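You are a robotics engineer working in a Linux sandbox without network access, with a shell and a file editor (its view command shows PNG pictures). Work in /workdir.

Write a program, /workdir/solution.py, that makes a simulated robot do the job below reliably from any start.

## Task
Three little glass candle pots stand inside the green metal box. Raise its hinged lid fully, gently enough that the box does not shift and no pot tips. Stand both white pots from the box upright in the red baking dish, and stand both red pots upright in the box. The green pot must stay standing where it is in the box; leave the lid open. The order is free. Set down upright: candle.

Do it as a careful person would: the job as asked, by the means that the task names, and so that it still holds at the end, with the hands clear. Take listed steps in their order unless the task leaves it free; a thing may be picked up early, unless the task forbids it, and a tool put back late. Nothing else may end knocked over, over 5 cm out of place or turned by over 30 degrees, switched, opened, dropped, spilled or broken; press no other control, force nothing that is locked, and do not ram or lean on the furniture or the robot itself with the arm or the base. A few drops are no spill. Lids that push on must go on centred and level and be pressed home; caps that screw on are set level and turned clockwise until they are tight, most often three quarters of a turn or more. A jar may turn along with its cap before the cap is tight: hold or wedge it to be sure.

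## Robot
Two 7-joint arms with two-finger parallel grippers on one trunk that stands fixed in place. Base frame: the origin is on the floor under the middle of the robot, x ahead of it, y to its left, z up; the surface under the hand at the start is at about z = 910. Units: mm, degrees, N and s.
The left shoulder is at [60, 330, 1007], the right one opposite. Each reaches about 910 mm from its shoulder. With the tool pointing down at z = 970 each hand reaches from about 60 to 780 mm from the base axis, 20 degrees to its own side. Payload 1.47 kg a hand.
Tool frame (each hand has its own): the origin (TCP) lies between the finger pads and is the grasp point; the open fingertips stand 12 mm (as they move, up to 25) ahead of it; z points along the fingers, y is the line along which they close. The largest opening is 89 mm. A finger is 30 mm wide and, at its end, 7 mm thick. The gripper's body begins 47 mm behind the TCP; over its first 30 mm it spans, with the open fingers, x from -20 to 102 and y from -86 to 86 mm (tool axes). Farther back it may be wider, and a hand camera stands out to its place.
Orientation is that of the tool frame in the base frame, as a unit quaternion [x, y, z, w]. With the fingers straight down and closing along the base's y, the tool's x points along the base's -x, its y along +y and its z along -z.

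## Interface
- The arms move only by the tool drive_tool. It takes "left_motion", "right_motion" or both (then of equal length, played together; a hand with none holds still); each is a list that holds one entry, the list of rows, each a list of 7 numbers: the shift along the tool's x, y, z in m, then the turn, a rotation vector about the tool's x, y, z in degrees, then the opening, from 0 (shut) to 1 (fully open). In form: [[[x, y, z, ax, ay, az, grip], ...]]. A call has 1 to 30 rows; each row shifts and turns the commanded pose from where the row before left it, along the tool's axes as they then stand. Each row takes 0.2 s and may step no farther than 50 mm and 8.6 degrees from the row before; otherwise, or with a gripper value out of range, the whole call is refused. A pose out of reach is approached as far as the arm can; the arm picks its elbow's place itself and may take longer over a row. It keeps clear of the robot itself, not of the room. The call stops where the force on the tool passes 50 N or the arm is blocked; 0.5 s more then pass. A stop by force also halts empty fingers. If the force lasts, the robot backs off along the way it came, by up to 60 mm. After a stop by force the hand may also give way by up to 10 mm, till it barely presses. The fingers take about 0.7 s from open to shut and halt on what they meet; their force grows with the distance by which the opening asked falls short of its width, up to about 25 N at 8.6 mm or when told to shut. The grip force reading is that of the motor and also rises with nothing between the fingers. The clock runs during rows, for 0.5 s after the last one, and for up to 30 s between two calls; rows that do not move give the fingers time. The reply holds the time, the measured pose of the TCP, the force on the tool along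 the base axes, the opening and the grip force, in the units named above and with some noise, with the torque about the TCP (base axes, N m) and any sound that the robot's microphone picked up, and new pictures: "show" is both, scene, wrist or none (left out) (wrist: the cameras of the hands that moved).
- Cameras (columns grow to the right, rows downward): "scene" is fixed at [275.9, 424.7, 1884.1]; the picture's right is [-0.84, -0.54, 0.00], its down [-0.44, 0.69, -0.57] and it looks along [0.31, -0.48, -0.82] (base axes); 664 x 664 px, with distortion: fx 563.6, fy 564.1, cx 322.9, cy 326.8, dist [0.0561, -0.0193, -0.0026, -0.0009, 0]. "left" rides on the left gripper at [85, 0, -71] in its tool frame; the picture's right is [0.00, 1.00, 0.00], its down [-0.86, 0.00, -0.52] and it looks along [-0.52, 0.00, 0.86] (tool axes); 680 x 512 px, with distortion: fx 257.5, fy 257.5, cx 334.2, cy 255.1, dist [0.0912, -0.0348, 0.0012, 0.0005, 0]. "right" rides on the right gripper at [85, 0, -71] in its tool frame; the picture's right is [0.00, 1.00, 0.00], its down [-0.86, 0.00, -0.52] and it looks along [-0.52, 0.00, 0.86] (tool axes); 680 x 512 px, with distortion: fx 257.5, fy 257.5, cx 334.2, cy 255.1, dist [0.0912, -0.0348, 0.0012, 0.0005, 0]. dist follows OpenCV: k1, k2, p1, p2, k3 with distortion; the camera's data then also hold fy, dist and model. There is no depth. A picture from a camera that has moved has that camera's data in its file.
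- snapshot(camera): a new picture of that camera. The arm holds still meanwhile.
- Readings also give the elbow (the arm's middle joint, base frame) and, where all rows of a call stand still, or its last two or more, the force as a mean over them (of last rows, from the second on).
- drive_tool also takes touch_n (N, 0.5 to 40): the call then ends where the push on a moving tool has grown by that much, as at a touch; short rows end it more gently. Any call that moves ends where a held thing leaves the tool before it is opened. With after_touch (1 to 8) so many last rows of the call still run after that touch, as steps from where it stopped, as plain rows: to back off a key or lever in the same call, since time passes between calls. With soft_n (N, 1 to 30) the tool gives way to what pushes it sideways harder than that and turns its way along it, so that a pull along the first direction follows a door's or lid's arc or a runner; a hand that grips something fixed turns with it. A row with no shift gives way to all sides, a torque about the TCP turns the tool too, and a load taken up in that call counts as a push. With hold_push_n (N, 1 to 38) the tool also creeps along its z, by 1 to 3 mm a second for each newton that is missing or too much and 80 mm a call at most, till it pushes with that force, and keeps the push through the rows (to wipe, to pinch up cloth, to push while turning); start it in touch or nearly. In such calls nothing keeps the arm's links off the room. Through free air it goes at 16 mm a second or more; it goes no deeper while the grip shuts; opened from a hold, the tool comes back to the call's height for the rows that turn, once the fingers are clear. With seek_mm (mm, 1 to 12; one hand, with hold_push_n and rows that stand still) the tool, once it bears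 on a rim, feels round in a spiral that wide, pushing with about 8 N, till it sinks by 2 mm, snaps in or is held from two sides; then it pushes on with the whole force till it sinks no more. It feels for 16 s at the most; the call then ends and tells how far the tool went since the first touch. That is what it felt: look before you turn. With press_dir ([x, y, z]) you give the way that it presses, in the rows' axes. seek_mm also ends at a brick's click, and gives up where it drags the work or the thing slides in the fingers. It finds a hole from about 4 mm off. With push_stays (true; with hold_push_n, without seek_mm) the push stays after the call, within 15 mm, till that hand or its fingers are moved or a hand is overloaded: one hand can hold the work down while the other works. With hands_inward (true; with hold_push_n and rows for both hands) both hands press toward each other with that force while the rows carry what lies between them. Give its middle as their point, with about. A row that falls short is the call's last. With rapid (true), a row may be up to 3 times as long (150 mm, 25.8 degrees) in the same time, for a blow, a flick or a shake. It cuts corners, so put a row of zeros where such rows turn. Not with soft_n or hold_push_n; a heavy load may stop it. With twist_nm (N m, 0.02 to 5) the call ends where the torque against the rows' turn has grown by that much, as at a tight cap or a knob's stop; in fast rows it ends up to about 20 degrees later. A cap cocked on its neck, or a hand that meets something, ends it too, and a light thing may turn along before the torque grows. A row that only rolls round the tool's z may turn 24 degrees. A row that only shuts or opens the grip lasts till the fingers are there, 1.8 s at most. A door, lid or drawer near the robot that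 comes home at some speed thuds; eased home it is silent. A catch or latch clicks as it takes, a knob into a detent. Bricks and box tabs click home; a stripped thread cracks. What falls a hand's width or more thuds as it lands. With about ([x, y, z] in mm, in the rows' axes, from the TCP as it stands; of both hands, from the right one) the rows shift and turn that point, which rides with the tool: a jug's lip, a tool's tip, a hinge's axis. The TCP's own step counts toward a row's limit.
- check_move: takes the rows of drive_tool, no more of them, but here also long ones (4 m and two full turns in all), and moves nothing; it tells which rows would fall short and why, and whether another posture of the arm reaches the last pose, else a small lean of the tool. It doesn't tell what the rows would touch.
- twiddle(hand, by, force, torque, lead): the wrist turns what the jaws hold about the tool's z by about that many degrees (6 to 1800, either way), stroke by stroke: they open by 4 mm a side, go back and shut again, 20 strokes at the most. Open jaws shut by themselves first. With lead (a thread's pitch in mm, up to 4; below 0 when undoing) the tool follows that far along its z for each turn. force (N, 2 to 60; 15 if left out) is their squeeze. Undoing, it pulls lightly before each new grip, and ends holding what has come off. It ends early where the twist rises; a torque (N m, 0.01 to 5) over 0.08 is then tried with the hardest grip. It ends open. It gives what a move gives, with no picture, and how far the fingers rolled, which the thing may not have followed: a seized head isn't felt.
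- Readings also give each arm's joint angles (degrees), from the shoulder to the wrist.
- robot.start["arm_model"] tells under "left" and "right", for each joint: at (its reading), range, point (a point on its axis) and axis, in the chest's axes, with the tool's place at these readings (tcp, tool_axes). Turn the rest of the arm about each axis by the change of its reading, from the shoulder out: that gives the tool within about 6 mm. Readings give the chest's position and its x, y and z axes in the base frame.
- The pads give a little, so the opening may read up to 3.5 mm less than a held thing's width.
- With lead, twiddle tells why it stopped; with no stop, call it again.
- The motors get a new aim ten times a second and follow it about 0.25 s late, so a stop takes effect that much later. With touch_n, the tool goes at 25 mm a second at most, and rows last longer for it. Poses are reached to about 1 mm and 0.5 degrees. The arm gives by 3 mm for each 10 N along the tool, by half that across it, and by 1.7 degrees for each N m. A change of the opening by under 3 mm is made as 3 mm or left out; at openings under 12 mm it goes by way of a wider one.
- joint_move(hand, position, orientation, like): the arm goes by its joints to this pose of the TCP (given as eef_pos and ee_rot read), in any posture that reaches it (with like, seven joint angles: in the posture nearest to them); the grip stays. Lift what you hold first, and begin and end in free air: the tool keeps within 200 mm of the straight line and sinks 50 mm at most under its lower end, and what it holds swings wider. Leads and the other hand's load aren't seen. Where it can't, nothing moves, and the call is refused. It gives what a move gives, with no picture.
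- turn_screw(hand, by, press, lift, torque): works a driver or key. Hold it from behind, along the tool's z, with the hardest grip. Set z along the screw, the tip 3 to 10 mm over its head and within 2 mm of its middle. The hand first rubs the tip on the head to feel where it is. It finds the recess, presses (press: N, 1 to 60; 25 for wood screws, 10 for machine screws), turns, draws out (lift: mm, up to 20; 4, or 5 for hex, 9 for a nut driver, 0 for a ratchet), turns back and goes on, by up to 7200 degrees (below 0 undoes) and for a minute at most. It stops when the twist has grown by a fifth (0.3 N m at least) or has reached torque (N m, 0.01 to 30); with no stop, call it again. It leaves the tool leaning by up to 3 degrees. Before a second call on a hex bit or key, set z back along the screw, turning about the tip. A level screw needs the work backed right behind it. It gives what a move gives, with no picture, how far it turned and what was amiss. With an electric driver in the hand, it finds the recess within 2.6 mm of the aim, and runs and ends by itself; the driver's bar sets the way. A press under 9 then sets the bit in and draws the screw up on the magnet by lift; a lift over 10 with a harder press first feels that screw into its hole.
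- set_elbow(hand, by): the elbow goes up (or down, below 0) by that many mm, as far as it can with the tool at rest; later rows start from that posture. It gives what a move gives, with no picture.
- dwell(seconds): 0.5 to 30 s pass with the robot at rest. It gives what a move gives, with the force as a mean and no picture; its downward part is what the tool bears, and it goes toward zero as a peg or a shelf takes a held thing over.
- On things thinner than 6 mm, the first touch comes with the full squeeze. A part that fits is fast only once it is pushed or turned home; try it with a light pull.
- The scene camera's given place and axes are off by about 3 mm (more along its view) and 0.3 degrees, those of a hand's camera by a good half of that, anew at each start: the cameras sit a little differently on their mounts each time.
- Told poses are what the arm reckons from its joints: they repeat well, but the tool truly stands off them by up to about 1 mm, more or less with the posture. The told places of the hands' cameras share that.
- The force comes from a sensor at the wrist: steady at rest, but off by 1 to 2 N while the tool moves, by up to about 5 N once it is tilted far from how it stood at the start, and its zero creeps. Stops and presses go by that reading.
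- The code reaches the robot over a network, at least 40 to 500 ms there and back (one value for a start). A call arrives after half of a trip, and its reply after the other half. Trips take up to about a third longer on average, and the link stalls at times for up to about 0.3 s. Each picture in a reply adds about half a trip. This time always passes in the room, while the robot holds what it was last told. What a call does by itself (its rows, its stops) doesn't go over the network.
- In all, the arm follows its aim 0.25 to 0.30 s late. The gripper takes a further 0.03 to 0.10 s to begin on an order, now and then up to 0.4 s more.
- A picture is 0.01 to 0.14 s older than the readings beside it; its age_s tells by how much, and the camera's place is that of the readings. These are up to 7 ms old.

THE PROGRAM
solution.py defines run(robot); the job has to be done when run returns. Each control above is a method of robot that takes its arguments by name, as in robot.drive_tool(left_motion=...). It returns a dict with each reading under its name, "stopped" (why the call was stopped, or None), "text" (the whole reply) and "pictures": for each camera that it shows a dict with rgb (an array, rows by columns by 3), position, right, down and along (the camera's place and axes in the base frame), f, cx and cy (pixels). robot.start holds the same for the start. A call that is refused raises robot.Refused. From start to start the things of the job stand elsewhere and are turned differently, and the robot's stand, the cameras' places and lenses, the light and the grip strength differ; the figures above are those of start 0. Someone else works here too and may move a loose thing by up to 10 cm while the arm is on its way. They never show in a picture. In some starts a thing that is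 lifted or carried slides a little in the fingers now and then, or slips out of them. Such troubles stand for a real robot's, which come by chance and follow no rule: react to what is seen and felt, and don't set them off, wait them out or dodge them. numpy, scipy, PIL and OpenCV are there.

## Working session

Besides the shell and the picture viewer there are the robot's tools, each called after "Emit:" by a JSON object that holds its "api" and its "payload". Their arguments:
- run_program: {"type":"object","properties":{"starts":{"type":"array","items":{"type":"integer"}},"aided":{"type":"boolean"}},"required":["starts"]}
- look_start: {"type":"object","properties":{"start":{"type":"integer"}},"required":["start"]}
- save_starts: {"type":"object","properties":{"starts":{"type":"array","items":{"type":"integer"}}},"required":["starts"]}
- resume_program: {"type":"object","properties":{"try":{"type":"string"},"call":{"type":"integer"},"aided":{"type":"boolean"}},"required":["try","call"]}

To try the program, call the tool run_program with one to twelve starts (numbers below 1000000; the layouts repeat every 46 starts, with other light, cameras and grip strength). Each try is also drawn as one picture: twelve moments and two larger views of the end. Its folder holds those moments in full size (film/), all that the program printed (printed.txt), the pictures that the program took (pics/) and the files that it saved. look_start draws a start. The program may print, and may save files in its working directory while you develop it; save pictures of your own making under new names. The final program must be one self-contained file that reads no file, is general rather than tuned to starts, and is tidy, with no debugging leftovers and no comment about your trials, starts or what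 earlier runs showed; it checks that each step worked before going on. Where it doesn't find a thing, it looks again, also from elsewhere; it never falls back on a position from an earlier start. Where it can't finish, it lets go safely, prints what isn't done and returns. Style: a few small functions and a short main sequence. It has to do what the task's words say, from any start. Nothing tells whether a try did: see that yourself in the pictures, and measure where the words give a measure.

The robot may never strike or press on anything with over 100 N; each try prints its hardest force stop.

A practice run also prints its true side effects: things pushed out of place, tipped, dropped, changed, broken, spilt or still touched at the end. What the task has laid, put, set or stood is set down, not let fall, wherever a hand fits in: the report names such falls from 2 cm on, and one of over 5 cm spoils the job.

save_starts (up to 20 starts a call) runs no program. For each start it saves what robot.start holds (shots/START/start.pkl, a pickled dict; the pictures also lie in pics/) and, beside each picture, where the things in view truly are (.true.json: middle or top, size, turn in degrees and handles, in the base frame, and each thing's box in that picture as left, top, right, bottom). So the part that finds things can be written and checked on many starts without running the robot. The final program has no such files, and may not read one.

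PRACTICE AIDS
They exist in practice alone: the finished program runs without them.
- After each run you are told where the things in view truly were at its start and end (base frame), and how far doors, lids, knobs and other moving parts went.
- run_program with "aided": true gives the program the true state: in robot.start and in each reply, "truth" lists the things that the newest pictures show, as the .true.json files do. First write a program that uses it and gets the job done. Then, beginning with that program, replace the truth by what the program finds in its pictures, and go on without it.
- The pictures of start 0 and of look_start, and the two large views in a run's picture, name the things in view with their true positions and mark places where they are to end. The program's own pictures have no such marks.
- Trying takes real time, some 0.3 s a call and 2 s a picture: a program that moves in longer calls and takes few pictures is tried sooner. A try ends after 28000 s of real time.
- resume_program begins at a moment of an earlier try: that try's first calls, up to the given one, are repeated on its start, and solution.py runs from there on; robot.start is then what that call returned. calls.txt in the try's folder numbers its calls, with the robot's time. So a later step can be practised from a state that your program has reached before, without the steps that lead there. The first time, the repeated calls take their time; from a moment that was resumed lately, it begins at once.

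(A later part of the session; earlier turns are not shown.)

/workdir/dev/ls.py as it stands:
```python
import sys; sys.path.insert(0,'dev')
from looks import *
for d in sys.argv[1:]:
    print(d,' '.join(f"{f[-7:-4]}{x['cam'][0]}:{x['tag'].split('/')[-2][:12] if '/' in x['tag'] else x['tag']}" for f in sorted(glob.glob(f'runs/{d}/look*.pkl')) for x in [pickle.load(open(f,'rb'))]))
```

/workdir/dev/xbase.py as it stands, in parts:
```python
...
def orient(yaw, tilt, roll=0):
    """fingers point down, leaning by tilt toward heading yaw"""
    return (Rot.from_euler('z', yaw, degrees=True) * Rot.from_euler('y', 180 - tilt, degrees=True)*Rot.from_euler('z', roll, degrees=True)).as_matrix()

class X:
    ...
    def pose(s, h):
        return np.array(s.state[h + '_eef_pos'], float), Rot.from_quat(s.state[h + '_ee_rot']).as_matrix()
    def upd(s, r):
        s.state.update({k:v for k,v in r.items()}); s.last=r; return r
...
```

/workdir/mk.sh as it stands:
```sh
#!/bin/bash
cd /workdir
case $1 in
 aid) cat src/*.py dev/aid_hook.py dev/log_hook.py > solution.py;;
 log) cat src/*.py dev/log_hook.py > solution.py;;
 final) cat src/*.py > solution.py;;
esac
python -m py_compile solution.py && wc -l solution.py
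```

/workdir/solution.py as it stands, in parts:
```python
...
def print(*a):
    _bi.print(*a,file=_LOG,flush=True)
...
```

```bash
cd /workdir; cat src/6_steps.py; ls dev; cat dev/log_hook*
```

```text
# ---------------------------------------------------------------- the steps

def go_home(arm, world):
    """Back to the post, and into the posture that the plans start from."""
    if np.allclose(arm.pose, arm.post):
        return
    way = route(arm, world, arm.joints, arm.pose, arm.post, load_of(arm, arm.grip) if arm.holds_pot else None)
    if way is None or arm.drive(*way[0], rest=2):
        arm.drive(moved(arm.pose, (-30, 0, 70)), step=10, touch_n=10)
    if not np.allclose(arm.pose, arm.post) or np.abs(arm.joints - arm.post_joints()).max() > 15:
        arm.take_post()


def shove_dish(arm, world, keys):
    travel(arm, world, keys[0])
    try:
        arm.move(keys[1], step=6, touch_n=6, rest=2)
        arm.move(keys[2], step=3, touch_n=25)
    finally:
        arm.back_out(keys)


def feel_front(arm, box):
    """Creep ahead until the inner finger meets the box's front wall, then ease off it."""
    free, ahead = arm.read("ft_force"), turn_about(UP, box[2])[:, X]
    for _ in range(12):
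        arm.move(moved(arm.pose, ahead), rest=2)
        if (free - arm.read("ft_force")) @ ahead > 1.1:
            touched = arm.measured()[0] @ ahead
            arm.move(moved(arm.pose, -1.7 * ahead), rest=2)
            return touched
    raise Setback("the finger did not find the front of the box")


def press_sides(arms, box, free, push):
    """Step both hands toward that push on the box's side walls. Tells the weaker one's push."""
    def pushes():
        return (free - [arm.read("ft_force") for arm in arms]) @ axes

    axes = turn_about(UP, box[2])
    steps = 0.35 * ([(0, -arm.side * push, -push / 8) for arm in arms] - pushes())
    move_both(arms, [moved(arm.pose, axes @ np.clip(step, -3, 3)) for arm, step in zip(arms, steps)])
    return min(-arm.side * force[Y] for arm, force in zip(arms, pushes()))


def undo_catch(arms, box, pry):
    """Hold the box down between both hands, as the catch would lift it whole, and ease the lip up.

    Tells where the box stands, going by the touches."""
    lifter, (ahead, across, _) = arms[0], turn_about(UP, box[2]).T
    front = feel_front(lifter, box)
    free = np.array([arm.read("ft_force") for arm in arms])
    if not any(press_sides(arms, box, free, 2.6) > 1.1 for _ in range(16)):
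        raise Setback("the fingers did not find the sides of the box")
    touching = [arm.pose for arm in arms]
    box = box + ahead * (front - pry[0][:3] @ ahead) + across * ((lifter.measured()[0] - pry[0][:3]) @ across)
    try:
        for push in (6, 10, 14, 18, 22, 22):
            press_sides(arms, box, free, push)
        for before, after in zip(pry, pry[1:]):
            move_both(arms, [lifter.pose + after - before, arms[1].pose], rows=8)
    finally:
        move_both(arms, [touching[0] + pry[-1] - pry[0], touching[1]], rows=8)
    return box


def bears_lid(arm, keys, **options):
    """Move through the keys; tells whether the lid's weight came onto the finger."""
    arm.move(*keys, rest=2, **options)
    return 0.7 < arm.free[Z] - arm.read("ft_force")[Z] < 4.2


def raise_lid(prier, world, pry_setting, hold_setting, lift_setting):
    """One hand undoes the catch and props the lid while the other holds the box, and then swings the lid up."""
    lifter = prier.other
    travel(prier, world, np.array([world.box[X] - 85, world.box[Y], 1090, 0, 31, 0, WIDE]))
    prier.move(prier.pose, rest=2)
    look_at_place(prier, world, "box", from_frame(world.box, BOX_RIM * UP))
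    come, pry, _ = prier_path(world.box, prier, *pry_setting)
    ways = {lifter: holder_path(world.box, lifter, *hold_setting), prier: come}
    travel(prier, world, come[0])
    travel(lifter, world, ways[lifter][0])
    try:
        for arm in (prier, lifter):
            arm.home_in(ways[arm][0])
            arm.reach_in(ways[arm])
        world.box = undo_catch([prier, lifter], world.box, pry)
        come, pry, prop = prier_path(world.box, prier, *pry_setting)
        ways[prier] = come + pry + prop
        lifter.back_out(ways[lifter])
        if not bears_lid(prier, prop, step=4):
            raise Setback("the catch did not come undone")
        come, swing, leave = lifter_path(world.box, lifter, *lift_setting)
        travel(lifter, replace(world, lid=LID_PROPPED), come[0])
        ways[lifter] = come + swing
        lifter.home_in(come[0])
        lifter.reach_in(come)
        if not bears_lid(lifter, swing[:2], step=4):
            raise Setback("the second hand did not take the lid over")
        lifter.move(*swing[2:], step=7, rest=2)
    except Setback:
        for arm, way in ways.items():
            arm.back_out(way, step=5)
        raise
    world.lid = LID_OPEN
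    lifter.move(leave[0], step=4, rest=4)
    lifter.move(leave[1], step=15)


def rise(arm, descent):
    """Go back up a way down: with the pot if the fingers hold it, else with the fingers open."""
    for _ in range(2):
        gap = GRIP_SHUT if arm.holds_pot else arm.grip.opening
        if gap != arm.pose[GAP]:
            arm.drive(moved(arm.pose, gap=gap), step=6, rest=2)
        if not arm.back_out(moved(descent, gap=gap)):
            return


def take_up(arm, world, pot, grip, descent):
    """Come down on a pot, looking at it from each pose on the way, grip it and lift it."""
    travel(arm, world, descent[0])
    world.pots.remove(pot)
    arm.colour, arm.grip = pot.colour, grip
    try:
        for stage in range(2):
            arm.move(descent[stage], step=6, touch_n=5, rest=2)
            before, pot = pot, look_at_pot(arm, world, pot, 10)
            descent, arm.aim = moved(descent, pot.middle - before.middle), arm.measured()
            descent[:, HEADING] += np.degrees(np.arcsin(np.cross(before.axis, pot.axis)[Z]))
            arm.move(descent[stage], rest=1)
        arm.move(descent[2], step=6, touch_n=5, rest=2)
        look_at_pot(arm, world, pot, 2)
        arm.move(moved(arm.pose, gap=GRIP_SHUT), step=6, rest=3)
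    finally:
        rise(arm, descent)
    if not arm.holds_pot:
        raise Setback(f"the {pot.colour} pot is not in the fingers")


def way_down(arm, world, targets):
    """The place and the descent to the best free spot of the first target that the held pot can be taken to."""
    load = load_of(arm, arm.grip)
    for target in targets:
        spots = free_spots(world, target)
        for _, descent in rank_descents(arm, world, spots, arm.grip, load)[:10] if spots else ():
            descent = moved(descent, gap=GRIP_SHUT)
            if route(arm, world, arm.joints, arm.pose, descent[0], load):
                return target[0], descent
    raise Setback(f"no free spot for the {arm.colour} pot")


def set_down(arm, world, target):
    """Carry the held pot over a free spot, lower it until it stands, and let go."""
    place, descent = way_down(arm, world, [target, *ASIDE, *GOAL.values()])
    travel(arm, world, descent[0], load_of(arm, arm.grip))
    try:
        for stage in range(2):
            arm.move(descent[stage], step=6, touch_n=5, rest=2)
            if place != "counter":
                descent = moved(descent, look_at_place(arm, world, place, descent[2, :3]))
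        touched = arm.drive(descent[1], moved(descent[2], -25 * UP), step=2, touch_n=3)
        if not (arm.holds_pot and touched and arm.pose[Z] < descent[2, Z] + 32):
            raise Setback(f"the {arm.colour} pot did not come to stand")
        arm.move(moved(arm.pose, gap=arm.grip.opening), step=6, rest=2)
        world.pots.append(Pot(arm.colour, np.r_[arm.pose[:2], FLOOR[place]], set_down=True))
    finally:
        rise(arm, descent)


def carry(arm, world, pot, grip, descent, target):
    take_up(arm, world, pot, grip, descent)
    set_down(arm, world, target)


# ---------------------------------------------------------------- the job

def due(world):
    return [pot for pot in world.pots if pot.colour in GOAL
            and not (pot.upright and pot.set_down and world.place_of(pot.foot) == GOAL[pot.colour][0])]


def hinders_lid(arms, world, pot):
    def cost(pots):
        return plan_lid(arms, replace(world, pots=pots))[0]

    return (off_lid(to_frame(world.box, pot_points(pot)), LID_OPEN).min() < 20
            or any(cost(others + [pot]) > cost(others) + 4 for others in ([], world.without(pot).pots)))


def is_handy(arms, world, pot):
    """Whether a pot leaves room to raise the lid, and can be taken straight to its goal once there is room."""
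    if world.lid < LID_OPEN and hinders_lid(arms, world, pot):
        return False
    later = replace(world, lid=LID_OPEN).without(*due(world))
    return plan_carry(arms, later, pot) is not None


def plan_aside(arms, world, pot):
    """The arguments of carry to stand a pot where it is handy, or None."""
    rest = world.without(pot)
    for plan in carries(arms, world, pot, ASIDE):
        (_, spot), = free_spots(rest, plan[-1])
        if is_handy(arms, rest, replace(spot, colour=pot.colour)):
            return plan
    return None


def next_step(arms, world, taken):
    """The function and the arguments of the step to take now, after the steps taken. Without one, no arguments."""
    for arm in arms:
        if arm.holds_pot:
            return set_down, (arm, world, GOAL[arm.colour])
    shut, bare = world.lid == 0, replace(world, pots=[])
    if shut and np.isinf(plan_lid(arms, bare)[0]):
        return shove_dish, plan_shove(arms, bare) if taken.count(shove_dish) < 2 else None
    for colour, aside in product(("white", "red"), [True] if shut else [False, True]):
        for pot in sorted((pot for pot in due(world) if pot.colour == colour), key=lambda pot: -pot.foot[X]):
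            if not aside:
                plan = plan_carry(arms, world, pot)
            else:
                plan = None if is_handy(arms, world, pot) else plan_aside(arms, world, pot)
            if plan:
                return carry, plan
    cost, plan = plan_lid(arms, world) if shut else (np.inf, None)
    return raise_lid, plan if np.isfinite(cost) else None


def left_to_do(arms, world):
    return (["the lid is not fully open"] * (world.lid < LID_OPEN)
            + [f"a {pot.colour} pot does not stand in the {GOAL[pot.colour][0]}" for pot in due(world)]
            + [f"a {colour} pot is nowhere to be seen" for colour in world.unseen]
            + [f"a {arm.colour} pot is still in the {arm.name} hand" for arm in arms if arm.holds_pot])


def work(arms):
    """Take the steps that are due. Tells what is left."""
    world, taken = survey(arms), []
    while left_to_do(arms, world) and len(taken) < ROUNDS + 4 * any(arm.holds_pot for arm in arms):
        step, arguments = next_step(arms, world, taken)
        if arguments is None:
            break
        taken.append(step)
        try:
            step(*arguments)
        except Setback as setback:
            print(setback)
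        for arm in (arguments[0].other, arguments[0]):
            go_home(arm, world)
        world = survey(arms, world.pots)
    return left_to_do(arms, world)


def run(robot):
    readings = dict(robot.start)
    arms = [Arm(robot, name, readings) for name in SIDE]
    arms[0].other, arms[1].other = arms[1], arms[0]
    try:
        for arm in arms:
            arm.take_post()
        left = work(arms)
    except Setback as setback:
        left = [str(setback)]
    print("Not done: " + "; ".join(left) if left else "Done.")
4_vision_old.txt
aid_hook.py
cam.py
cover.py
e1.py
e10.py
e11.py
e12.py
e2.py
e3.py
e4.py
e5.py
e6.py
e7.py
e8.py
e9.py
exp_base.py
gaps.py
kin.py
layouts.json
lm.py
log_hook.py
looks.py
ls.py
mklay.py
mont.py
offline.py
p1.py
p2.py
p3.py
p4.py
p4b.py
p5.py
p6.py
p7.py
plot.py
sum.py
t1.py
t2.py
t3.py
t4.py
t5.py
t6.py
t7.py
v1.py
walls.json
xbase.py


# ======== development logging
import pickle as _pk, re as _re, time as _time
np.set_printoptions(precision=1, suppress=True, linewidth=200)
import builtins as _bi
_LOG=open('log.txt','w')
def print(*a):
    _bi.print(*a,file=_LOG,flush=True)
class _Logged:
    def __init__(s, robot):
        s._r = robot; s.start = robot.start; s.Refused = robot.Refused; s.n = 0; s.truth = robot.start.get('truth'); s.last = dict(robot.start); s.k=0
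    def __getattr__(s, name):
        f = getattr(s._r, name)
        def call(**kw):
            import sys
            r = f(**kw); s.k+=1
            s.last.update(r); s.truth = r.get('truth', s.truth)
            fr = sys._getframe(1); names=[]
            while fr and fr.f_code.co_name not in ('run',): names.append(fr.f_code.co_name); fr=fr.f_back
            tag='/'.join(n for n in names[::-1] if n not in ('drive','move','call','work','<listcomp>','<genexpr>'))
            if name in ('drive_tool','joint_move'):
                h = kw.get('hand') or ('left' if 'left_motion' in kw else 'right')
                extra = {k: v for k, v in r.items() if not _re.match(r'(left|right)(_| joints allow)|chest|truth|pictures|text|time|stopped', k)}
                lid = [(t['now'], t['pivot'][:2]) for t in (s.truth or []) if t['name']=='cash box lid'] if 'lid' in tag else ''
                print(f"#{s.k} {r['time']:.0f}s {tag} {h[0]} {np.array(r[h+'_eef_pos'])} F{r[h+'_ft_force']} g{r[h+'_finger_gap']}/{r[h+'_gripper_force']:.0f} q{np.array(r[h+'_joint angles']).round().astype(int)}", (r['stopped'] or '')[:70], extra or '', lid, f"R{r['right_eef_pos']} F{r['right_ft_force']}" if 'left_motion' in kw and 'right_motion' in kw else '')
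            for c, p in (r.get('pictures') or {}).items():
                s.n += 1
                _pk.dump(dict(cam=c, pic={k:v for k,v in p.items() if k!='rgb'}, png=cv2.imencode('.png',p['rgb'])[1], truth=r.get('truth'), tag=tag, call=s.k,
                              readings={k: v for k, v in s.last.items() if k not in ('pictures','truth','text','arm_model')}), open(f'look{s.n:03d}.pkl', 'wb'))
            return r
        return call
_run = run
_next = next_step
def next_step(arms, world, taken):
    t=_time.process_time()
    L=[l for l in open('log.txt').read().splitlines() if not l.startswith(('#','WORLD','SEEN'))][-8:]
    if len(L)==8 and len(set(L[1::2]))==1 and not L[-1].startswith('STEP'): print('LOOP'); raise SystemExit
    print('WORLD box', world.box, 'lid', world.lid, 'dish', world.dish, 'wall', world.wall, [(p.colour, p.foot.round(1).tolist(), '' if p.upright else p.axis.round(2)) for p in world.pots], world.unseen)
    step, a = _next(arms, world, taken)
    if a: print('STEP', step.__name__, a[0].name, *[f'{x.colour}{x.foot.round()}' if isinstance(x, Pot) else (x.tilt,x.short) if isinstance(x,Grip) else x[2][3:5].round() if isinstance(x,np.ndarray) else x[-1][:3].round() if isinstance(x,list) else (x[0] if len(x[1])>1 else (x[0],)+x[1][0][:2]) if isinstance(x,tuple) and isinstance(x[0],str) else x for x in a[2:]], f'{_time.process_time()-t:.0f}s')
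    return step, a
_lap=look_at_pot; _sp=sight_pots
def look_at_pot(arm, world, pot, reach):
    global sight_pots
    def sp(*a):
        r=_sp(*a); print('SEEN',[(round(float(m),2),p.colour,(p.middle-pot.middle).round(1)[:2],round(float(p.axis@pot.axis),2)) for m,p in r]); return r
    sight_pots=sp
    try: return _lap(arm,world,pot,reach)
    finally: sight_pots=_sp
def run(robot):
    try: _run(_Logged(robot))
    except SystemExit: pass
    except Exception:
        import traceback; print(traceback.format_exc()); _bi.print('CRASH')
    print('END'); import collections; _bi.print(dict(collections.Counter(l[:90] for l in open('log.txt').read().splitlines() if not l.startswith(('#','WORLD','STEP','END','SEEN')))))
```

```bash
cd /workdir; ./mk.sh final; grep -n "" runs/029_start4/log.txt | sed -n '/#12[5-9] /,/#17[2-3] /p' | cut -c1-260
```

```text
1168 solution.py
120:#125 292s go_home/take_post l [ 440.5  380.2 1219.7] F[-2.0, 0.3, -0.8] g88.8/0 q[ 14 -50 -20 133   2  51 -25]    
121:WORLD box [704.6  -0.7   0.7] lid 105.0 dish [ 579.6 -308.9   85.9] wall 968.0 [('white', [585.5, -266.0, 915.0], ''), ('white', [580.5, -354.0, 915.0], ''), ('red', [538.0, 340.5, 910.0], ''), ('green', [705.5, -1.5, 914.0], ''), ('red', [718.0, 249.5, 91
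122:STEP carry left red[718. 250. 910.] 14 [-7. 14.] box 4s
123:#128 300s carry/take_up/travel l [ 718.3  250.7 1039.4] F[-1.0, 0.0, -0.6] g63.6/0 q[ 16  27 -13  73   7  66  -3]    
124:#129 301s carry/take_up l [ 718.3  250.7 1039.5] F[-0.9, 0.0, -0.6] g63.6/0 q[ 16  27 -13  73   7  66  -3]    
125:SEEN [(0.91, 'red', array([-5.8,  1.5]), 1.0)]
126:#131 303s carry/take_up l [ 712.   251.6 1040.4] F[-0.9, 0.2, -0.7] g63.6/0 q[ 16  26 -12  75   7  66  -4]    
127:#132 305s carry/take_up l [712.2 251.5 994.7] F[-0.9, 0.2, -0.7] g63.6/0 q[ 16  26 -12  82   7  58  -4]    
128:SEEN [(0.95, 'red', array([0.2, 0.2]), 1.0)]
129:#134 306s carry/take_up l [712.2 251.6 994.8] F[-1.0, 0.3, -0.6] g63.6/0 q[ 16  26 -12  82   7  58  -4]    
130:#135 310s carry/take_up l [712.3 251.8 944.9] F[-0.9, 0.0, -0.7] g63.6/0 q[ 16  28 -12  88   7  51  -5]    
131:SEEN [(0.91, 'red', array([-0.5,  0. ]), 1.0)]
132:#137 313s carry/take_up l [712.3 251.8 944.8] F[-0.9, 0.0, -0.5] g49.3/26 q[ 16  28 -12  88   7  51  -5]    
133:#138 316s carry/take_up/rise/back_out l [ 712.7  251.3 1039.7] F[-1.1, 0.0, -1.8] g49.3/28 q[ 15  26 -12  75   6  66  -4]    
134:#139 320s carry/set_down/travel l [ 659.5   73.4 1044.1] F[-1.0, 0.0, -1.8] g49.3/28 q[ 16  32   4  62  10  79 -63]    
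135:#140 322s carry/set_down l [ 659.5   73.4 1043.7] F[-1.0, 0.1, -1.8] g49.3/28 q[ 16  32   4  62  10  79 -63]    
136:#142 326s carry/set_down l [703.5  74.1 998.7] F[-1.2, -0.1, -1.5] g49.3/28 q[ 16  44   4  50  10  80 -64]    
137:#144 329s carry/set_down l [703.5  74.1 984.8] F[-1.0, 0.1, 0.0] g49.3/28 q[ 16  44   4  53  10  77 -65] stopped in row 11 (left hand): the force on the tool changed by as muc   
138:#145 331s carry/set_down l [703.5  74.3 984.3] F[-0.9, 0.0, -0.5] g64.4/0 q[ 15  43   4  54  10  76 -65]    
139:#146 334s carry/set_down/rise/back_out l [ 657.4   74.1 1044.2] F[-0.7, -0.1, -0.7] g64.4/0 q[ 16  31   5  64  10  78 -63]    
140:#147 338s go_home l [ 439.7  380.4 1219.8] F[-1.8, 0.1, -1.0] g88.8/0 q[ -9 -45  -8 132  24  55 -41]    
141:#148 339s go_home/take_post l [ 440.4  380.4 1220.2] F[-1.7, 0.6, -0.9] g88.8/0 q[ 15 -50 -21 133   2  51 -24]    
142:#149 340s go_home/take_post l [ 439.5  379.3 1220.2] F[-1.8, 0.7, -0.9] g88.8/0 q[ 14 -50 -21 133   2  51 -24]    
143:WORLD box [704.4  -0.4   0.8] lid 105.0 dish [ 579.8 -308.4   85.8] wall 968.0 [('white', [585.5, -266.0, 915.0], ''), ('white', [580.5, -354.0, 915.0], ''), ('red', [538.0, 339.0, 910.0], ''), ('red', [707.5, 71.0, 914.0], ''), ('green', [705.0, -1.0, 914
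144:STEP carry left red[538. 339. 910.] 22 [ 1. 22.] box 3s
145:#152 347s carry/take_up/travel l [ 537.1  338.7 1038.9] F[-1.5, 0.4, -0.8] g64.1/0 q[  7 -16  -7 129  -3  45   3]    
146:#153 348s carry/take_up l [ 536.9  339.  1039.4] F[-1.2, 0.5, -0.5] g64.1/0 q[  7 -16  -7 129  -3  45   3]    
147:SEEN [(0.93, 'red', array([-5.9,  1.6]), 1.0)]
148:#155 349s carry/take_up l [ 532.1  340.7 1039.7] F[-1.0, 0.3, -0.8] g64.1/0 q[  7 -17  -8 130  -3  45   2]    
149:#156 352s carry/take_up l [532.3 340.6 995.2] F[-1.1, 0.5, -0.7] g64.1/0 q[  7 -15  -8 136  -3  38   2]    
150:SEEN [(0.94, 'red', array([0.4, 0.4]), 1.0)]
151:#158 353s carry/take_up l [532.4 340.6 995.4] F[-1.1, 0.5, -0.6] g64.1/0 q[  7 -15  -8 136  -3  38   2]    
152:#159 356s carry/take_up l [532.3 341.6 944.5] F[-1.1, 0.3, -0.7] g64.1/0 q[  6 -11  -8 140  -3  28   2]    
153:SEEN [(0.95, 'red', array([-1. , -0.5]), 1.0)]
154:#161 358s carry/take_up l [532.3 341.5 944.1] F[-1.2, 0.5, -0.6] g49.3/27 q[  6 -11  -8 140  -3  28   2]    
155:#162 362s carry/take_up/rise/back_out l [ 532.5  341.3 1039.2] F[-1.2, 0.2, -1.8] g49.3/27 q[  6 -17  -7 130  -3  45   2]    
156:#163 367s carry/set_down/travel l [ 661.3  -74.  1042.6] F[-1.4, 0.4, -2.2] g49.3/27 q[ 25  39  10  56   5  66 -31]    
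157:#164 368s carry/set_down l [ 661.2  -74.1 1042.5] F[-1.5, 0.3, -2.1] g49.3/27 q[ 25  39  10  56   5  66 -31]    
158:#166 372s carry/set_down l [705.4 -73.  996.7] F[-1.5, 0.2, -2.0] g49.3/27 q[ 25  53  10  41   4  68 -33]    
159:#168 376s carry/set_down l [705.8 -73.2 966.9] F[-1.3, -0.2, -1.0] g49.3/27 q[ 24  51  10  48   4  62 -34] stopped in row 18 (left hand): the force on the tool changed by as muc   
160:#169 379s carry/set_down l [705.5 -73.3 966.9] F[-1.6, 0.2, -1.0] g64.4/0 q[ 24  51  10  50   5  62 -35]    
161:#170 382s carry/set_down/rise/back_out l [ 659.4  -72.1 1044. ] F[-1.8, 0.1, -1.2] g64.4/0 q[ 24  38  11  59   5  65 -32]    
162:#171 386s go_home l [ 441.2  382.2 1218.3] F[-2.2, 0.4, -1.2] g87.6/0 q[ -3 -46 -11 132  19  53 -38]    
163:#172 387s go_home/take_post l [ 440.   380.1 1220.2] F[-2.5, 0.5, -1.0] g87.6/0 q[ 14 -50 -21 132   2  51 -24]    
```

Emit:
{"api": "run_program", "payload": {"starts": [0], "aided": false}}

```text
start 0: the program ran to its end; ended at 329 s after 157 calls; force stops 0; side effects: none; picture: runs/030_start0/film.png
truly, at the start (base frame, mm): cash box lid middle [630.0, 0.0, 986.0], turned to -0.0 degrees (shut 0.0, open 105.0); dish top [509.0, -330.0, 915.0], turned -171.0 degrees; votive candle middle [861.0, 195.0, 937.0], turned 151.0 degrees; votive candle middle [725.0, 281.0, 937.0], turned 115.0 degrees; baking dish middle [509.0, -330.0, 939.0], turned -171.0 degrees
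truly, at the end (base frame, mm): cash box lid middle [764.0, 0.0, 1044.0], turned to 105.0 degrees (shut 0.0, open 105.0); votive candle middle [556.0, -325.0, 942.0], turned -75.0 degrees; dish top [509.0, -330.0, 915.0], turned -171.0 degrees; votive candle middle [466.0, -335.0, 942.0], turned -85.0 degrees; votive candle middle [632.0, 80.0, 941.0], turned 77.0 degrees; cash box top [634.0, 1.0, 914.0], turned -90.0 degrees; votive candle middle [630.0, -73.0, 941.0], turned 34.0 degrees; votive candle middle [634.0, 1.0, 941.0], turned 0.0 degrees; baking dish middle [509.0, -330.0, 939.0], turned -171.0 degrees; kettle lid middle [707.0, 665.0, 1061.0], turned -160.0 degrees
truly, parts that move: cash box lid turns from 0 (shut) to 105 (open) degrees: -0 at the start, -0 to 105 on the way, 105 at the end; pull-out bread board slides from 0 (shut) to 300 (open) mm: 0 at the start, 0 to 0 on the way, 0 at the end; utensil drawer slides from 0 (shut) to 390 (open) mm: 0 at the start, 0 to 0 on the way, 0 at the end; blind vane four turns from 0 (shut) to 70 (open) degrees: 0 at the start, 0 to 0 on the way, 0 at the end; blind vane three turns from 0 (shut) to 70 (open) degrees: 0 at the start, 0 to 0 on the way, 0 at the end; blind vane five turns from 0 (shut) to 70 (open) degrees: 0 at the start, 0 to 0 on the way, 0 at the end; blind vane two turns from 0 (shut) to 70 (open) degrees: 0 at the start, 0 to 0 on the way, 0 at the end; blind vane six turns from 0 (shut) to 70 (open) degrees: 0 at the start, 0 to 0 on the way, 0 at the end
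Done.
```

```bash
cd /workdir; python dev/ls.py runs/029_start4 | tail -24; cat dev/lm.py | head -30
```

```text
runs/029_start4 
"""montage of looks: lm.py out cols scale file..."""
import sys; sys.path.insert(0,'dev')
from looks import *
out,cols,sc=sys.argv[1],int(sys.argv[2]),float(sys.argv[3]); ims=[]
for f in sys.argv[4:]:
    d=load_look(f); im=cv2.resize(d['pic']['rgb'],(int(680*sc),int(512*sc)),interpolation=cv2.INTER_AREA).copy()
    cv2.putText(im,f.split('/')[-2][4:]+' '+f[-7:-4]+' '+d['tag'].split('/')[-2][:14] if '/' in d['tag'] else f,(3,12),0,0.4,(255,255,0),1); ims.append(im)
ims+= [ims[0]*0]*(-len(ims)%cols)
save(np.vstack([np.hstack(ims[i:i+cols]) for i in range(0,len(ims),cols)]),out)
```

```bash
cd /workdir; ls runs/029_start4 | head -80; cat dev/ls.py dev/looks.py
```

```text
calls.txt
film
film.png
log.txt
look001.pkl
look002.pkl
look003.pkl
look004.pkl
look005.pkl
look006.pkl
look007.pkl
look008.pkl
look009.pkl
look010.pkl
look011.pkl
look012.pkl
look013.pkl
look014.pkl
look015.pkl
look016.pkl
look017.pkl
look018.pkl
look019.pkl
look020.pkl
look021.pkl
look022.pkl
look023.pkl
look024.pkl
look025.pkl
look026.pkl
look027.pkl
look028.pkl
look029.pkl
look030.pkl
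look031.pkl
look032.pkl
look033.pkl
look034.pkl
look035.pkl
look036.pkl
look037.pkl
look038.pkl
pics
printed.txt
solution.py
import sys; sys.path.insert(0,'dev')
from looks import *
for d in sys.argv[1:]:
    print(d,' '.join(f"{f[-7:-4]}{x['cam'][0]}:{x['tag'].split('/')[-2][:12] if '/' in x['tag'] else x['tag']}" for f in sorted(glob.glob(f'runs/{d}/look*.pkl')) for x in [pickle.load(open(f,'rb'))]))
import pickle,cv2,glob,numpy as np
from PIL import Image
def load_look(f):
    d=pickle.load(open(f,'rb')); d['pic']['rgb']=cv2.imdecode(d['png'],cv2.IMREAD_UNCHANGED); d['file']=f; return d
def save(img,f): Image.fromarray(np.clip(img,0,255).astype(np.uint8)).save(f)
def rect(view,x0,x1,y0,y1,z,res):
    x=np.arange(x1,x0,-res); y=np.arange(y1,y0,-res)
    g=np.stack(np.broadcast_arrays(x[:,None],y,z),-1).astype(float)
    return cv2.remap(view.rgb,view.project(g).astype(np.float32),None,cv2.INTER_LINEAR)
class FakeArm:
    def __init__(s,d):
        from scipy.spatial.transform import Rotation
        s.d=d; s.name=d['cam']; s.robot=s; r=d['readings']; s.m=np.array(r[s.name+'_eef_pos']),Rotation.from_quat(r[s.name+'_ee_rot']).as_matrix()
        s.holds_pot=40<r[s.name+'_finger_gap']<54
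    def snapshot(s,camera): return dict(pictures={camera:s.d['pic']})
    def measured(s): return s.m
    def read(s,n): return np.array(s.d['readings'][s.name+'_'+n],float)
def view_of(S,d): return S.View(FakeArm(d))
def truth_of(T):
    o=dict(pots=[])
    for t in T:
        if t['name']=='cash box lid':
            yaw=np.degrees(np.arctan2(-t['axis'][0],t['axis'][1])); o['box']=np.array([t['pivot'][0]-86*np.cos(np.radians(yaw)),t['pivot'][1]-86*np.sin(np.radians(yaw)),yaw,t['now']])
        if t['name']=='dish': o['dish']=np.array([*t['top'][:2],t['yaw']])
        if t['name']=='votive candle' and not any(np.linalg.norm(np.array(t['centre'])-p[:3])<5 for p in o['pots']): o['pots'].append(np.array([*t['centre'],t['tilt']]))
    return o
def surveys(pattern):
    for d in sorted(glob.glob(f'/workdir/runs/{pattern}')):
        L=[load_look(f) for f in sorted(glob.glob(d+'/look*.pkl'))]
        for a,b in zip(L,L[1:]):
            if 'survey' in a['tag'] and 'survey' in b['tag'] and a['cam']=='left' and b['cam']=='right': yield a,b
```

```bash
cd /workdir; python dev/ls.py 029_start4; d=runs/029_start4; python dev/lm.py pics/a1.png 3 0.75 $d/look0{24,25,26,31,32,33}.pkl
```

```text
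029_start4 001l:survey 002r:survey 003l:look_at_plac 004l:survey 005r:survey 006l:look_at_pot 007l:look_at_pot 008l:look_at_pot 009l:look_at_plac 010l:look_at_plac 011l:survey 012r:survey 013r:look_at_pot 014r:look_at_pot 015r:look_at_pot 016r:look_at_plac 017r:look_at_plac 018l:survey 019r:survey 020l:look_at_pot 021l:look_at_pot 022l:look_at_pot 023l:survey 024r:survey 025l:look_at_pot 026l:look_at_pot 027l:look_at_pot 028l:look_at_plac 029l:look_at_plac 030l:survey 031r:survey 032l:look_at_pot 033l:look_at_pot 034l:look_at_pot 035l:look_at_plac 036l:look_at_plac 037l:survey 038r:survey
```

View /workdir/pics/a1.png

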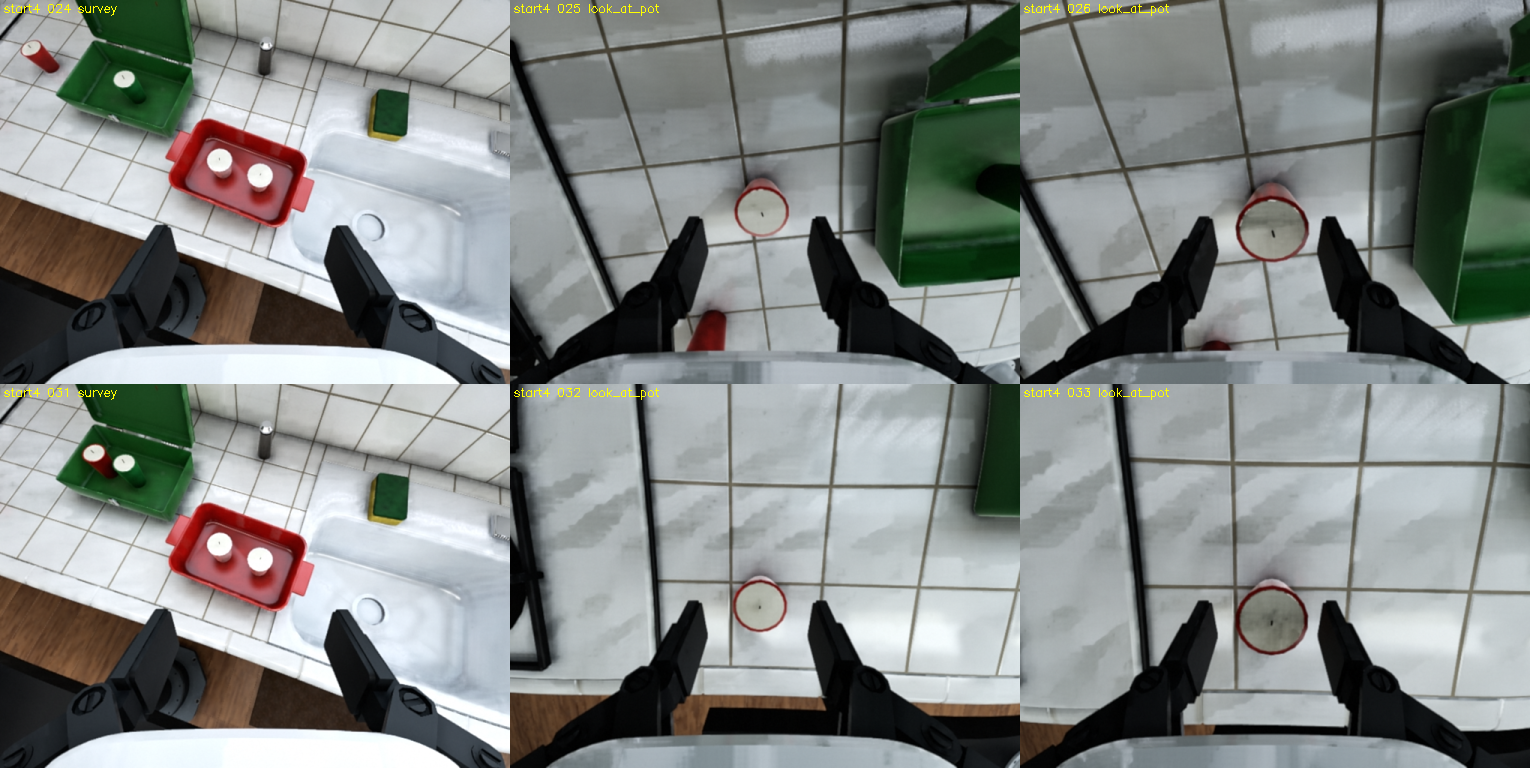

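```bash
cd /workdir; d=runs/029_start4; python dev/lm.py pics/a1.png 3 0.75 $d/look0{27,28,29,34,35,36}.pkl
```

```text
(no output)
```

View /workdir/pics/a1.png

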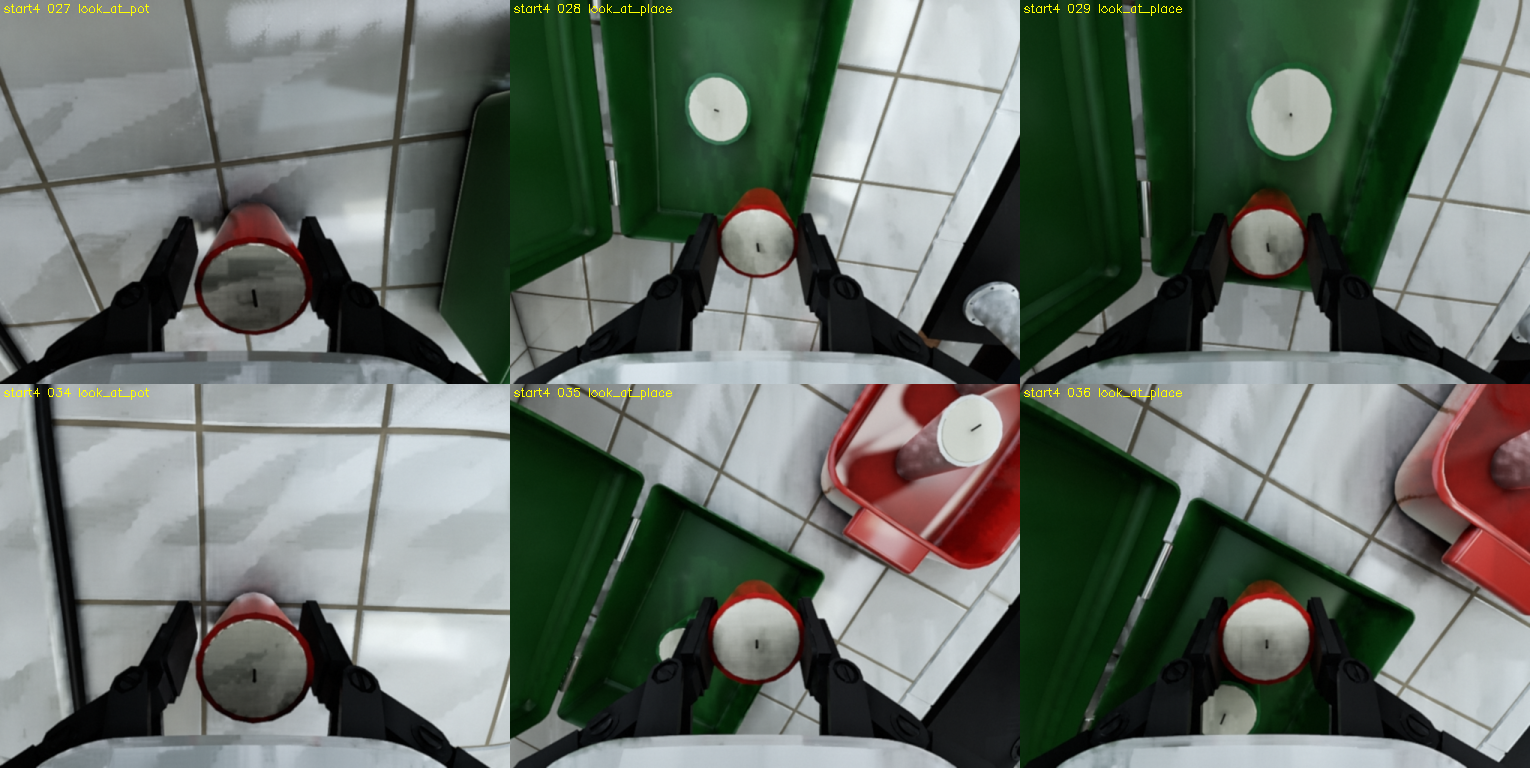

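```bash
cd /workdir; cat dev/xbase.py | head -50; cat dev/offline.py | head -60; cat dev/cover.py; sed -n '50,75p' runs/030_start0/calls.txt | cut -c1-120
```

```text
import numpy as np, cv2, pickle, time
from scipy.spatial.transform import Rotation as Rot

def orient(yaw, tilt, roll=0):
    """fingers point down, leaning by tilt toward heading yaw"""
    return (Rot.from_euler('z', yaw, degrees=True) * Rot.from_euler('y', 180 - tilt, degrees=True)*Rot.from_euler('z', roll, degrees=True)).as_matrix()

class X:
    def __init__(s, robot):
        s.r = robot; s.last = robot.start; s.grip = {h: min(1,robot.start[h+'_finger_gap']/88.8) for h in ('left','right')}; s.n=0
        s.state=dict(robot.start)
    def pose(s, h):
        return np.array(s.state[h + '_eef_pos'], float), Rot.from_quat(s.state[h + '_ee_rot']).as_matrix()
    def upd(s, r):
        s.state.update({k:v for k,v in r.items()}); s.last=r; return r
    def rows(s, h, way, grip=None, step=45, turn=8):
        p, R = s.pose(h); rows = []
        g = s.grip[h] if grip is None else grip
        for q, Q in way:
            q=np.array(q,float)
            rv = Rot.from_matrix(R.T @ Q).as_rotvec()
            n = max(1, int(np.ceil(max(np.linalg.norm(q - p) / step, np.degrees(np.linalg.norm(rv)) / turn))))
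            d = (q - p) / n
            for i in range(n):
                rows.append([*(R.T @ d / 1000), *np.degrees(rv / n), g])
                R = R @ Rot.from_rotvec(rv / n).as_matrix()
            p = q
        return [[float(v) for v in r] for r in rows]
    def go(s, h, way, grip=None, step=45, turn=8, still=0, **kw):
        rows = s.rows(h, way, grip, step, turn)
        if grip is not None: s.grip[h] = grip
        rows += [[0,0,0,0,0,0,s.grip[h]]]*still
        while rows:
            part, rows = rows[:30], rows[30:]
            k=dict(kw)
            if rows: k.pop('show',None)
            r = s.upd(s.r.drive_tool(**{h + '_motion': [part]}, **k))
            if r['stopped']: break
        p,R=s.pose(h)
        if way:
            print(h, 't',r['time'],'at', p, 'err', (p - way[-1][0]).round(1), round(np.degrees(np.linalg.norm(Rot.from_matrix(R.T @ way[-1][1]).as_rotvec())),2), 'F', r[h + '_ft_force'], 'gap', r[h + '_finger_gap'], r[h+'_gripper_force'], 'stop', r['stopped'], 'q', r[h+'_joint angles'])
        else: print(h,'t',r['time'],'at',p,'F', r[h + '_ft_force'], 'gap', r[h + '_finger_gap'], r[h+'_gripper_force'], 'stop', r['stopped'])
        s.keep(r)
        return r
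    def keep(s,r):
        for t in r.get('truth',[]) or []:
            if isinstance(t,dict) and t['name']=='cash box lid': print('   lid',t['now'],t['pivot'],t['axis'],t['handles'])
    def snap(s, c):
        r = s.r.snapshot(camera=c); s.keep(r); return r
def thing(r,name):
import sys,json,pickle,time,glob,numpy as np
ns={}
def build(parts=None):
    src=''.join(open(f).read() for f in (parts or sorted(glob.glob('/workdir/src/*.py'))))
    import types; m=types.ModuleType('sol'); sys.modules['sol']=m; exec(compile(src,'sol','exec'),m.__dict__); return m
class FakeRobot:
    def __init__(s,n): s.start=pickle.load(open(f'/workdir/shots/{n}/start.pkl','rb'))
def truth(n):
    th={}
    for c in ['scene','left','right']:
        for t in json.load(open(f'/workdir/shots/{n}/pics/000_{c}.true.json'))['things']:
            th[(t['name'],tuple(t.get('centre',t.get('top'))))]=t
    return list(th.values())
def world_of(S,n):
    T=truth(n); lid=[t for t in T if t['name']=='cash box lid'][0]; d=[t for t in T if t['name']=='dish'][0]
    pots=[S.Pot('red',np.array([*t['centre'][:2],910.])) for t in T if t['name']=='votive candle']
    w=S.World(np.array([lid['pivot'][0]-86,lid['pivot'][1],0.]),0.,np.array([*d['top'][:2],d['yaw']]),pots,0,[])
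    w.wall=WALLS[n]
    return w
def arms_of(S,n):
    r=FakeRobot(n); rd=dict(r.start); arms=[S.Arm(r,h,rd) for h in ('left','right')]
    arms[0].other,arms[1].other=arms[1],arms[0]
    for a in arms:
        rd[a.name+'_finger_gap']=88.8; rd[a.name+'_joint angles']=a.post_joints(); rd[a.name+'_eef_pos']=a.post[:3]; a.pose=a.mirrored(S.POST)
    return arms

import os
WALLS=json.load(open('/workdir/dev/walls.json')) if os.path.exists('/workdir/dev/walls.json') else None
"""coverage of white pots nudged inside the box: cover.py seed n"""
import sys; sys.path.insert(0,'dev')
from offline import *
S=build(); np.set_printoptions(precision=0,suppress=True,linewidth=200); rng=np.random.default_rng(int(sys.argv[1]))
L=json.load(open('dev/layouts.json')); ok=0
for k in range(int(sys.argv[2])):
    n=rng.choice(list(L)); l=L[n]; box=np.array(l['box']); arms=arms_of(S,int(n))
    while 1:
        p=np.array([rng.choice([-45,45,rng.uniform(-45,45)]),rng.choice([-85,85,rng.uniform(-85,85)]),914])
        if np.hypot(*p[:2])>59 and np.hypot(p[0],p[1]+75*np.sign(p[1]))>59: break
    pot=S.Pot('white',S.from_frame(box,p)); w=S.World(box,105.,np.array(l['dish']),[pot,S.Pot('green',S.from_frame(box,(0,0,914)))],l['wall'],[])
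    t0=time.time(); step,a=S.next_step(arms,w,[])
    r='NONE' if a is None else f'{a[0].name[0]} t{a[3].tilt} s{a[3].short} {a[5][0] if len(a[5][1])>1 else a[5]}'
    if a is None or len(a[5][1])==1 or time.time()-t0>15: print(n,box[:2],p[:2],r,f'{time.time()-t0:.0f}s',flush=True)
    else: ok+=1
print('direct',ok)
50 109.0 s drive_tool
51 113.0 s drive_tool
52 116.2 s drive_tool
53 117.7 s drive_tool
54 122.6 s drive_tool
55 126.4 s drive_tool
56 126.5 s snapshot
57 126.7 s snapshot
58 134.7 s drive_tool
59 136.6 s drive_tool
60 136.7 s snapshot
61 137.8 s drive_tool
62 140.6 s drive_tool
63 140.6 s snapshot
64 141.7 s drive_tool
65 144.5 s drive_tool
66 144.6 s snapshot
67 147.1 s drive_tool
68 150.1 s drive_tool
69 155.9 s drive_tool
70 157.1 s drive_tool
71 157.2 s snapshot
72 160.1 s drive_tool
73 160.1 s snapshot
74 164.7 s drive_tool
75 166.9 s drive_tool
```

```bash
cd /workdir; sed -n '50,70p' dev/xbase.py; cp solution.py dev/solution_fallback1.py; cat > dev/e13.py <<'E'
def feel(x,d,R,n=24,st=0.6):
    d=np.array(d,float); x.upd(x.r.dwell(seconds=0.5)); f0=np.array(x.state['left_ft_force'])
    p=x.pose('left')[0]
    for i in range(n):
        r=x.upd(x.r.drive_tool(left_motion=[[[*(R.T@d*st/1000),0,0,0,x.grip['left']]]+[[0,0,0,0,0,0,x.grip['left']]]*2]))
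        f=(f0-np.array(r['left_ft_force']))@d
        if f>0.9: print('TOUCH',d,x.pose('left')[0],round(f,1)); break
    else: print('no touch',d,x.pose('left')[0])
    q=x.pose('left')[0]-4*d
    x.upd(x.r.drive_tool(left_motion=[x.rows('left',[(q,R)])]))
def run(robot):
    x=X(robot); R=orient(0,0,180); T=24.3
    def go(*ps,**k):
        rows=x.rows('left',[(p,R) for p in ps],0,step=k.pop('step',10)); x.grip['left']=0
        while rows: r=x.upd(x.r.drive_tool(left_motion=[rows[:30]],**k)); rows=rows[30:]
        if r['stopped']: print('STOP',r['stopped'])
    go((588,108,1080),step=40)
    go((588,108,960+T),touch_n=4)
    for z in (960,952,944):
        go((588,106,z+T)); feel(x,(0,1,0),R)
    for z in (960,944):
        go((580,100,z+T)); feel(x,(-1,0,0),R)
    go((588,106,1000),(588,123,966+T)); feel(x,(0,0,-1),R)
    go((588,137,1000),(588,137,958+T)); feel(x,(0,-1,0),R)
    go((588,137,1005),(531,100,1005),(531,100,958+T)); feel(x,(1,0,0),R)
    go((531,100,1005),(615,76,1005),(615,76,973+T)); feel(x,(0,0,-1),R)
    go((600,76,1060))
E
cat dev/xbase.py dev/e13.py > solution.py
```

```text
def thing(r,name):
    return [t for t in r['truth'] if t['name']==name]
```

Emit:
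{"api": "resume_program", "payload": {"try": "030_start0", "call": 57, "aided": true}}

```text
start 0: the program ran to its end; ended at 293 s after 136 calls; force stops 0; side effects: none; picture: runs/031_start0/film.png
truly, at the start (base frame, mm): cash box lid middle [630.0, 0.0, 986.0], turned to -0.0 degrees (shut 0.0, open 105.0); dish top [509.0, -330.0, 915.0], turned -171.0 degrees; votive candle middle [861.0, 195.0, 937.0], turned 151.0 degrees; votive candle middle [725.0, 281.0, 937.0], turned 115.0 degrees; baking dish middle [509.0, -330.0, 939.0], turned -171.0 degrees
truly, at the end (base frame, mm): cash box lid middle [764.0, 0.0, 1044.0], turned to 105.0 degrees (shut 0.0, open 105.0); votive candle middle [634.0, 76.0, 941.0], turned 0.0 degrees; dish top [509.0, -330.0, 915.0], turned -171.0 degrees; votive candle middle [633.0, -74.0, 941.0], turned 0.0 degrees; votive candle middle [861.0, 195.0, 937.0], turned 151.0 degrees; cash box top [634.0, 1.0, 914.0], turned -90.0 degrees; votive candle middle [725.0, 281.0, 937.0], turned 115.0 degrees; votive candle middle [634.0, 1.0, 941.0], turned 0.0 degrees; cash box middle [634.0, 1.0, 936.0], turned -90.0 degrees; pull-out bread board middle [584.0, 160.0, 777.0], slid to 0.0 (shut 0.0, open 300.0); baking dish middle [509.0, -330.0, 939.0], turned -171.0 degrees; utensil drawer middle [540.0, 125.0, 674.0], slid to 0.0 (shut 0.0, open 390.0); pepper shaker middle [822.0, -270.0, 948.0], turned 0.0 degrees
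truly, parts that move: cash box lid turns from 0 (shut) to 105 (open) degrees: -0 at the start, -0 to 105 on the way, 105 at the end; pull-out bread board slides from 0 (shut) to 300 (open) mm: 0 at the start, 0 to 0 on the way, 0 at the end; utensil drawer slides from 0 (shut) to 390 (open) mm: 0 at the start, 0 to 0 on the way, 0 at the end; blind vane four turns from 0 (shut) to 70 (open) degrees: 0 at the start, 0 to 0 on the way, 0 at the end; blind vane three turns from 0 (shut) to 70 (open) degrees: 0 at the start, 0 to 0 on the way, 0 at the end; blind vane five turns from 0 (shut) to 70 (open) degrees: 0 at the start, 0 to 0 on the way, 0 at the end; blind vane two turns from 0 (shut) to 70 (open) degrees: 0 at the start, 0 to 0 on the way, 0 at the end; blind vane six turns from 0 (shut) to 70 (open) degrees: 0 at the start, 0 to 0 on the way, 0 at the end
TOUCH [0. 1. 0.] [587.4 117.2 985. ] 1.0
TOUCH [0. 1. 0.] [587.9 110.3 976.4] 2.6
TOUCH [0. 1. 0.] [587.8 109.3 968.6] 1.5
TOUCH [-1.  0.  0.] [567.9  99.9 984. ] 2.6
TOUCH [-1.  0.  0.] [569.8 100.4 968.2] 2.7
TOUCH [ 0.  0. -1.] [588.  123.4 986.5] 2.5
TOUCH [ 0. -1.  0.] [588.3 132.7 982.4] 2.7
TOUCH [1. 0. 0.] [534.8 100.1 982.1] 2.2
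TOUCH [ 0.  0. -1.] [614.3  75.5 992.1] 2.3
```

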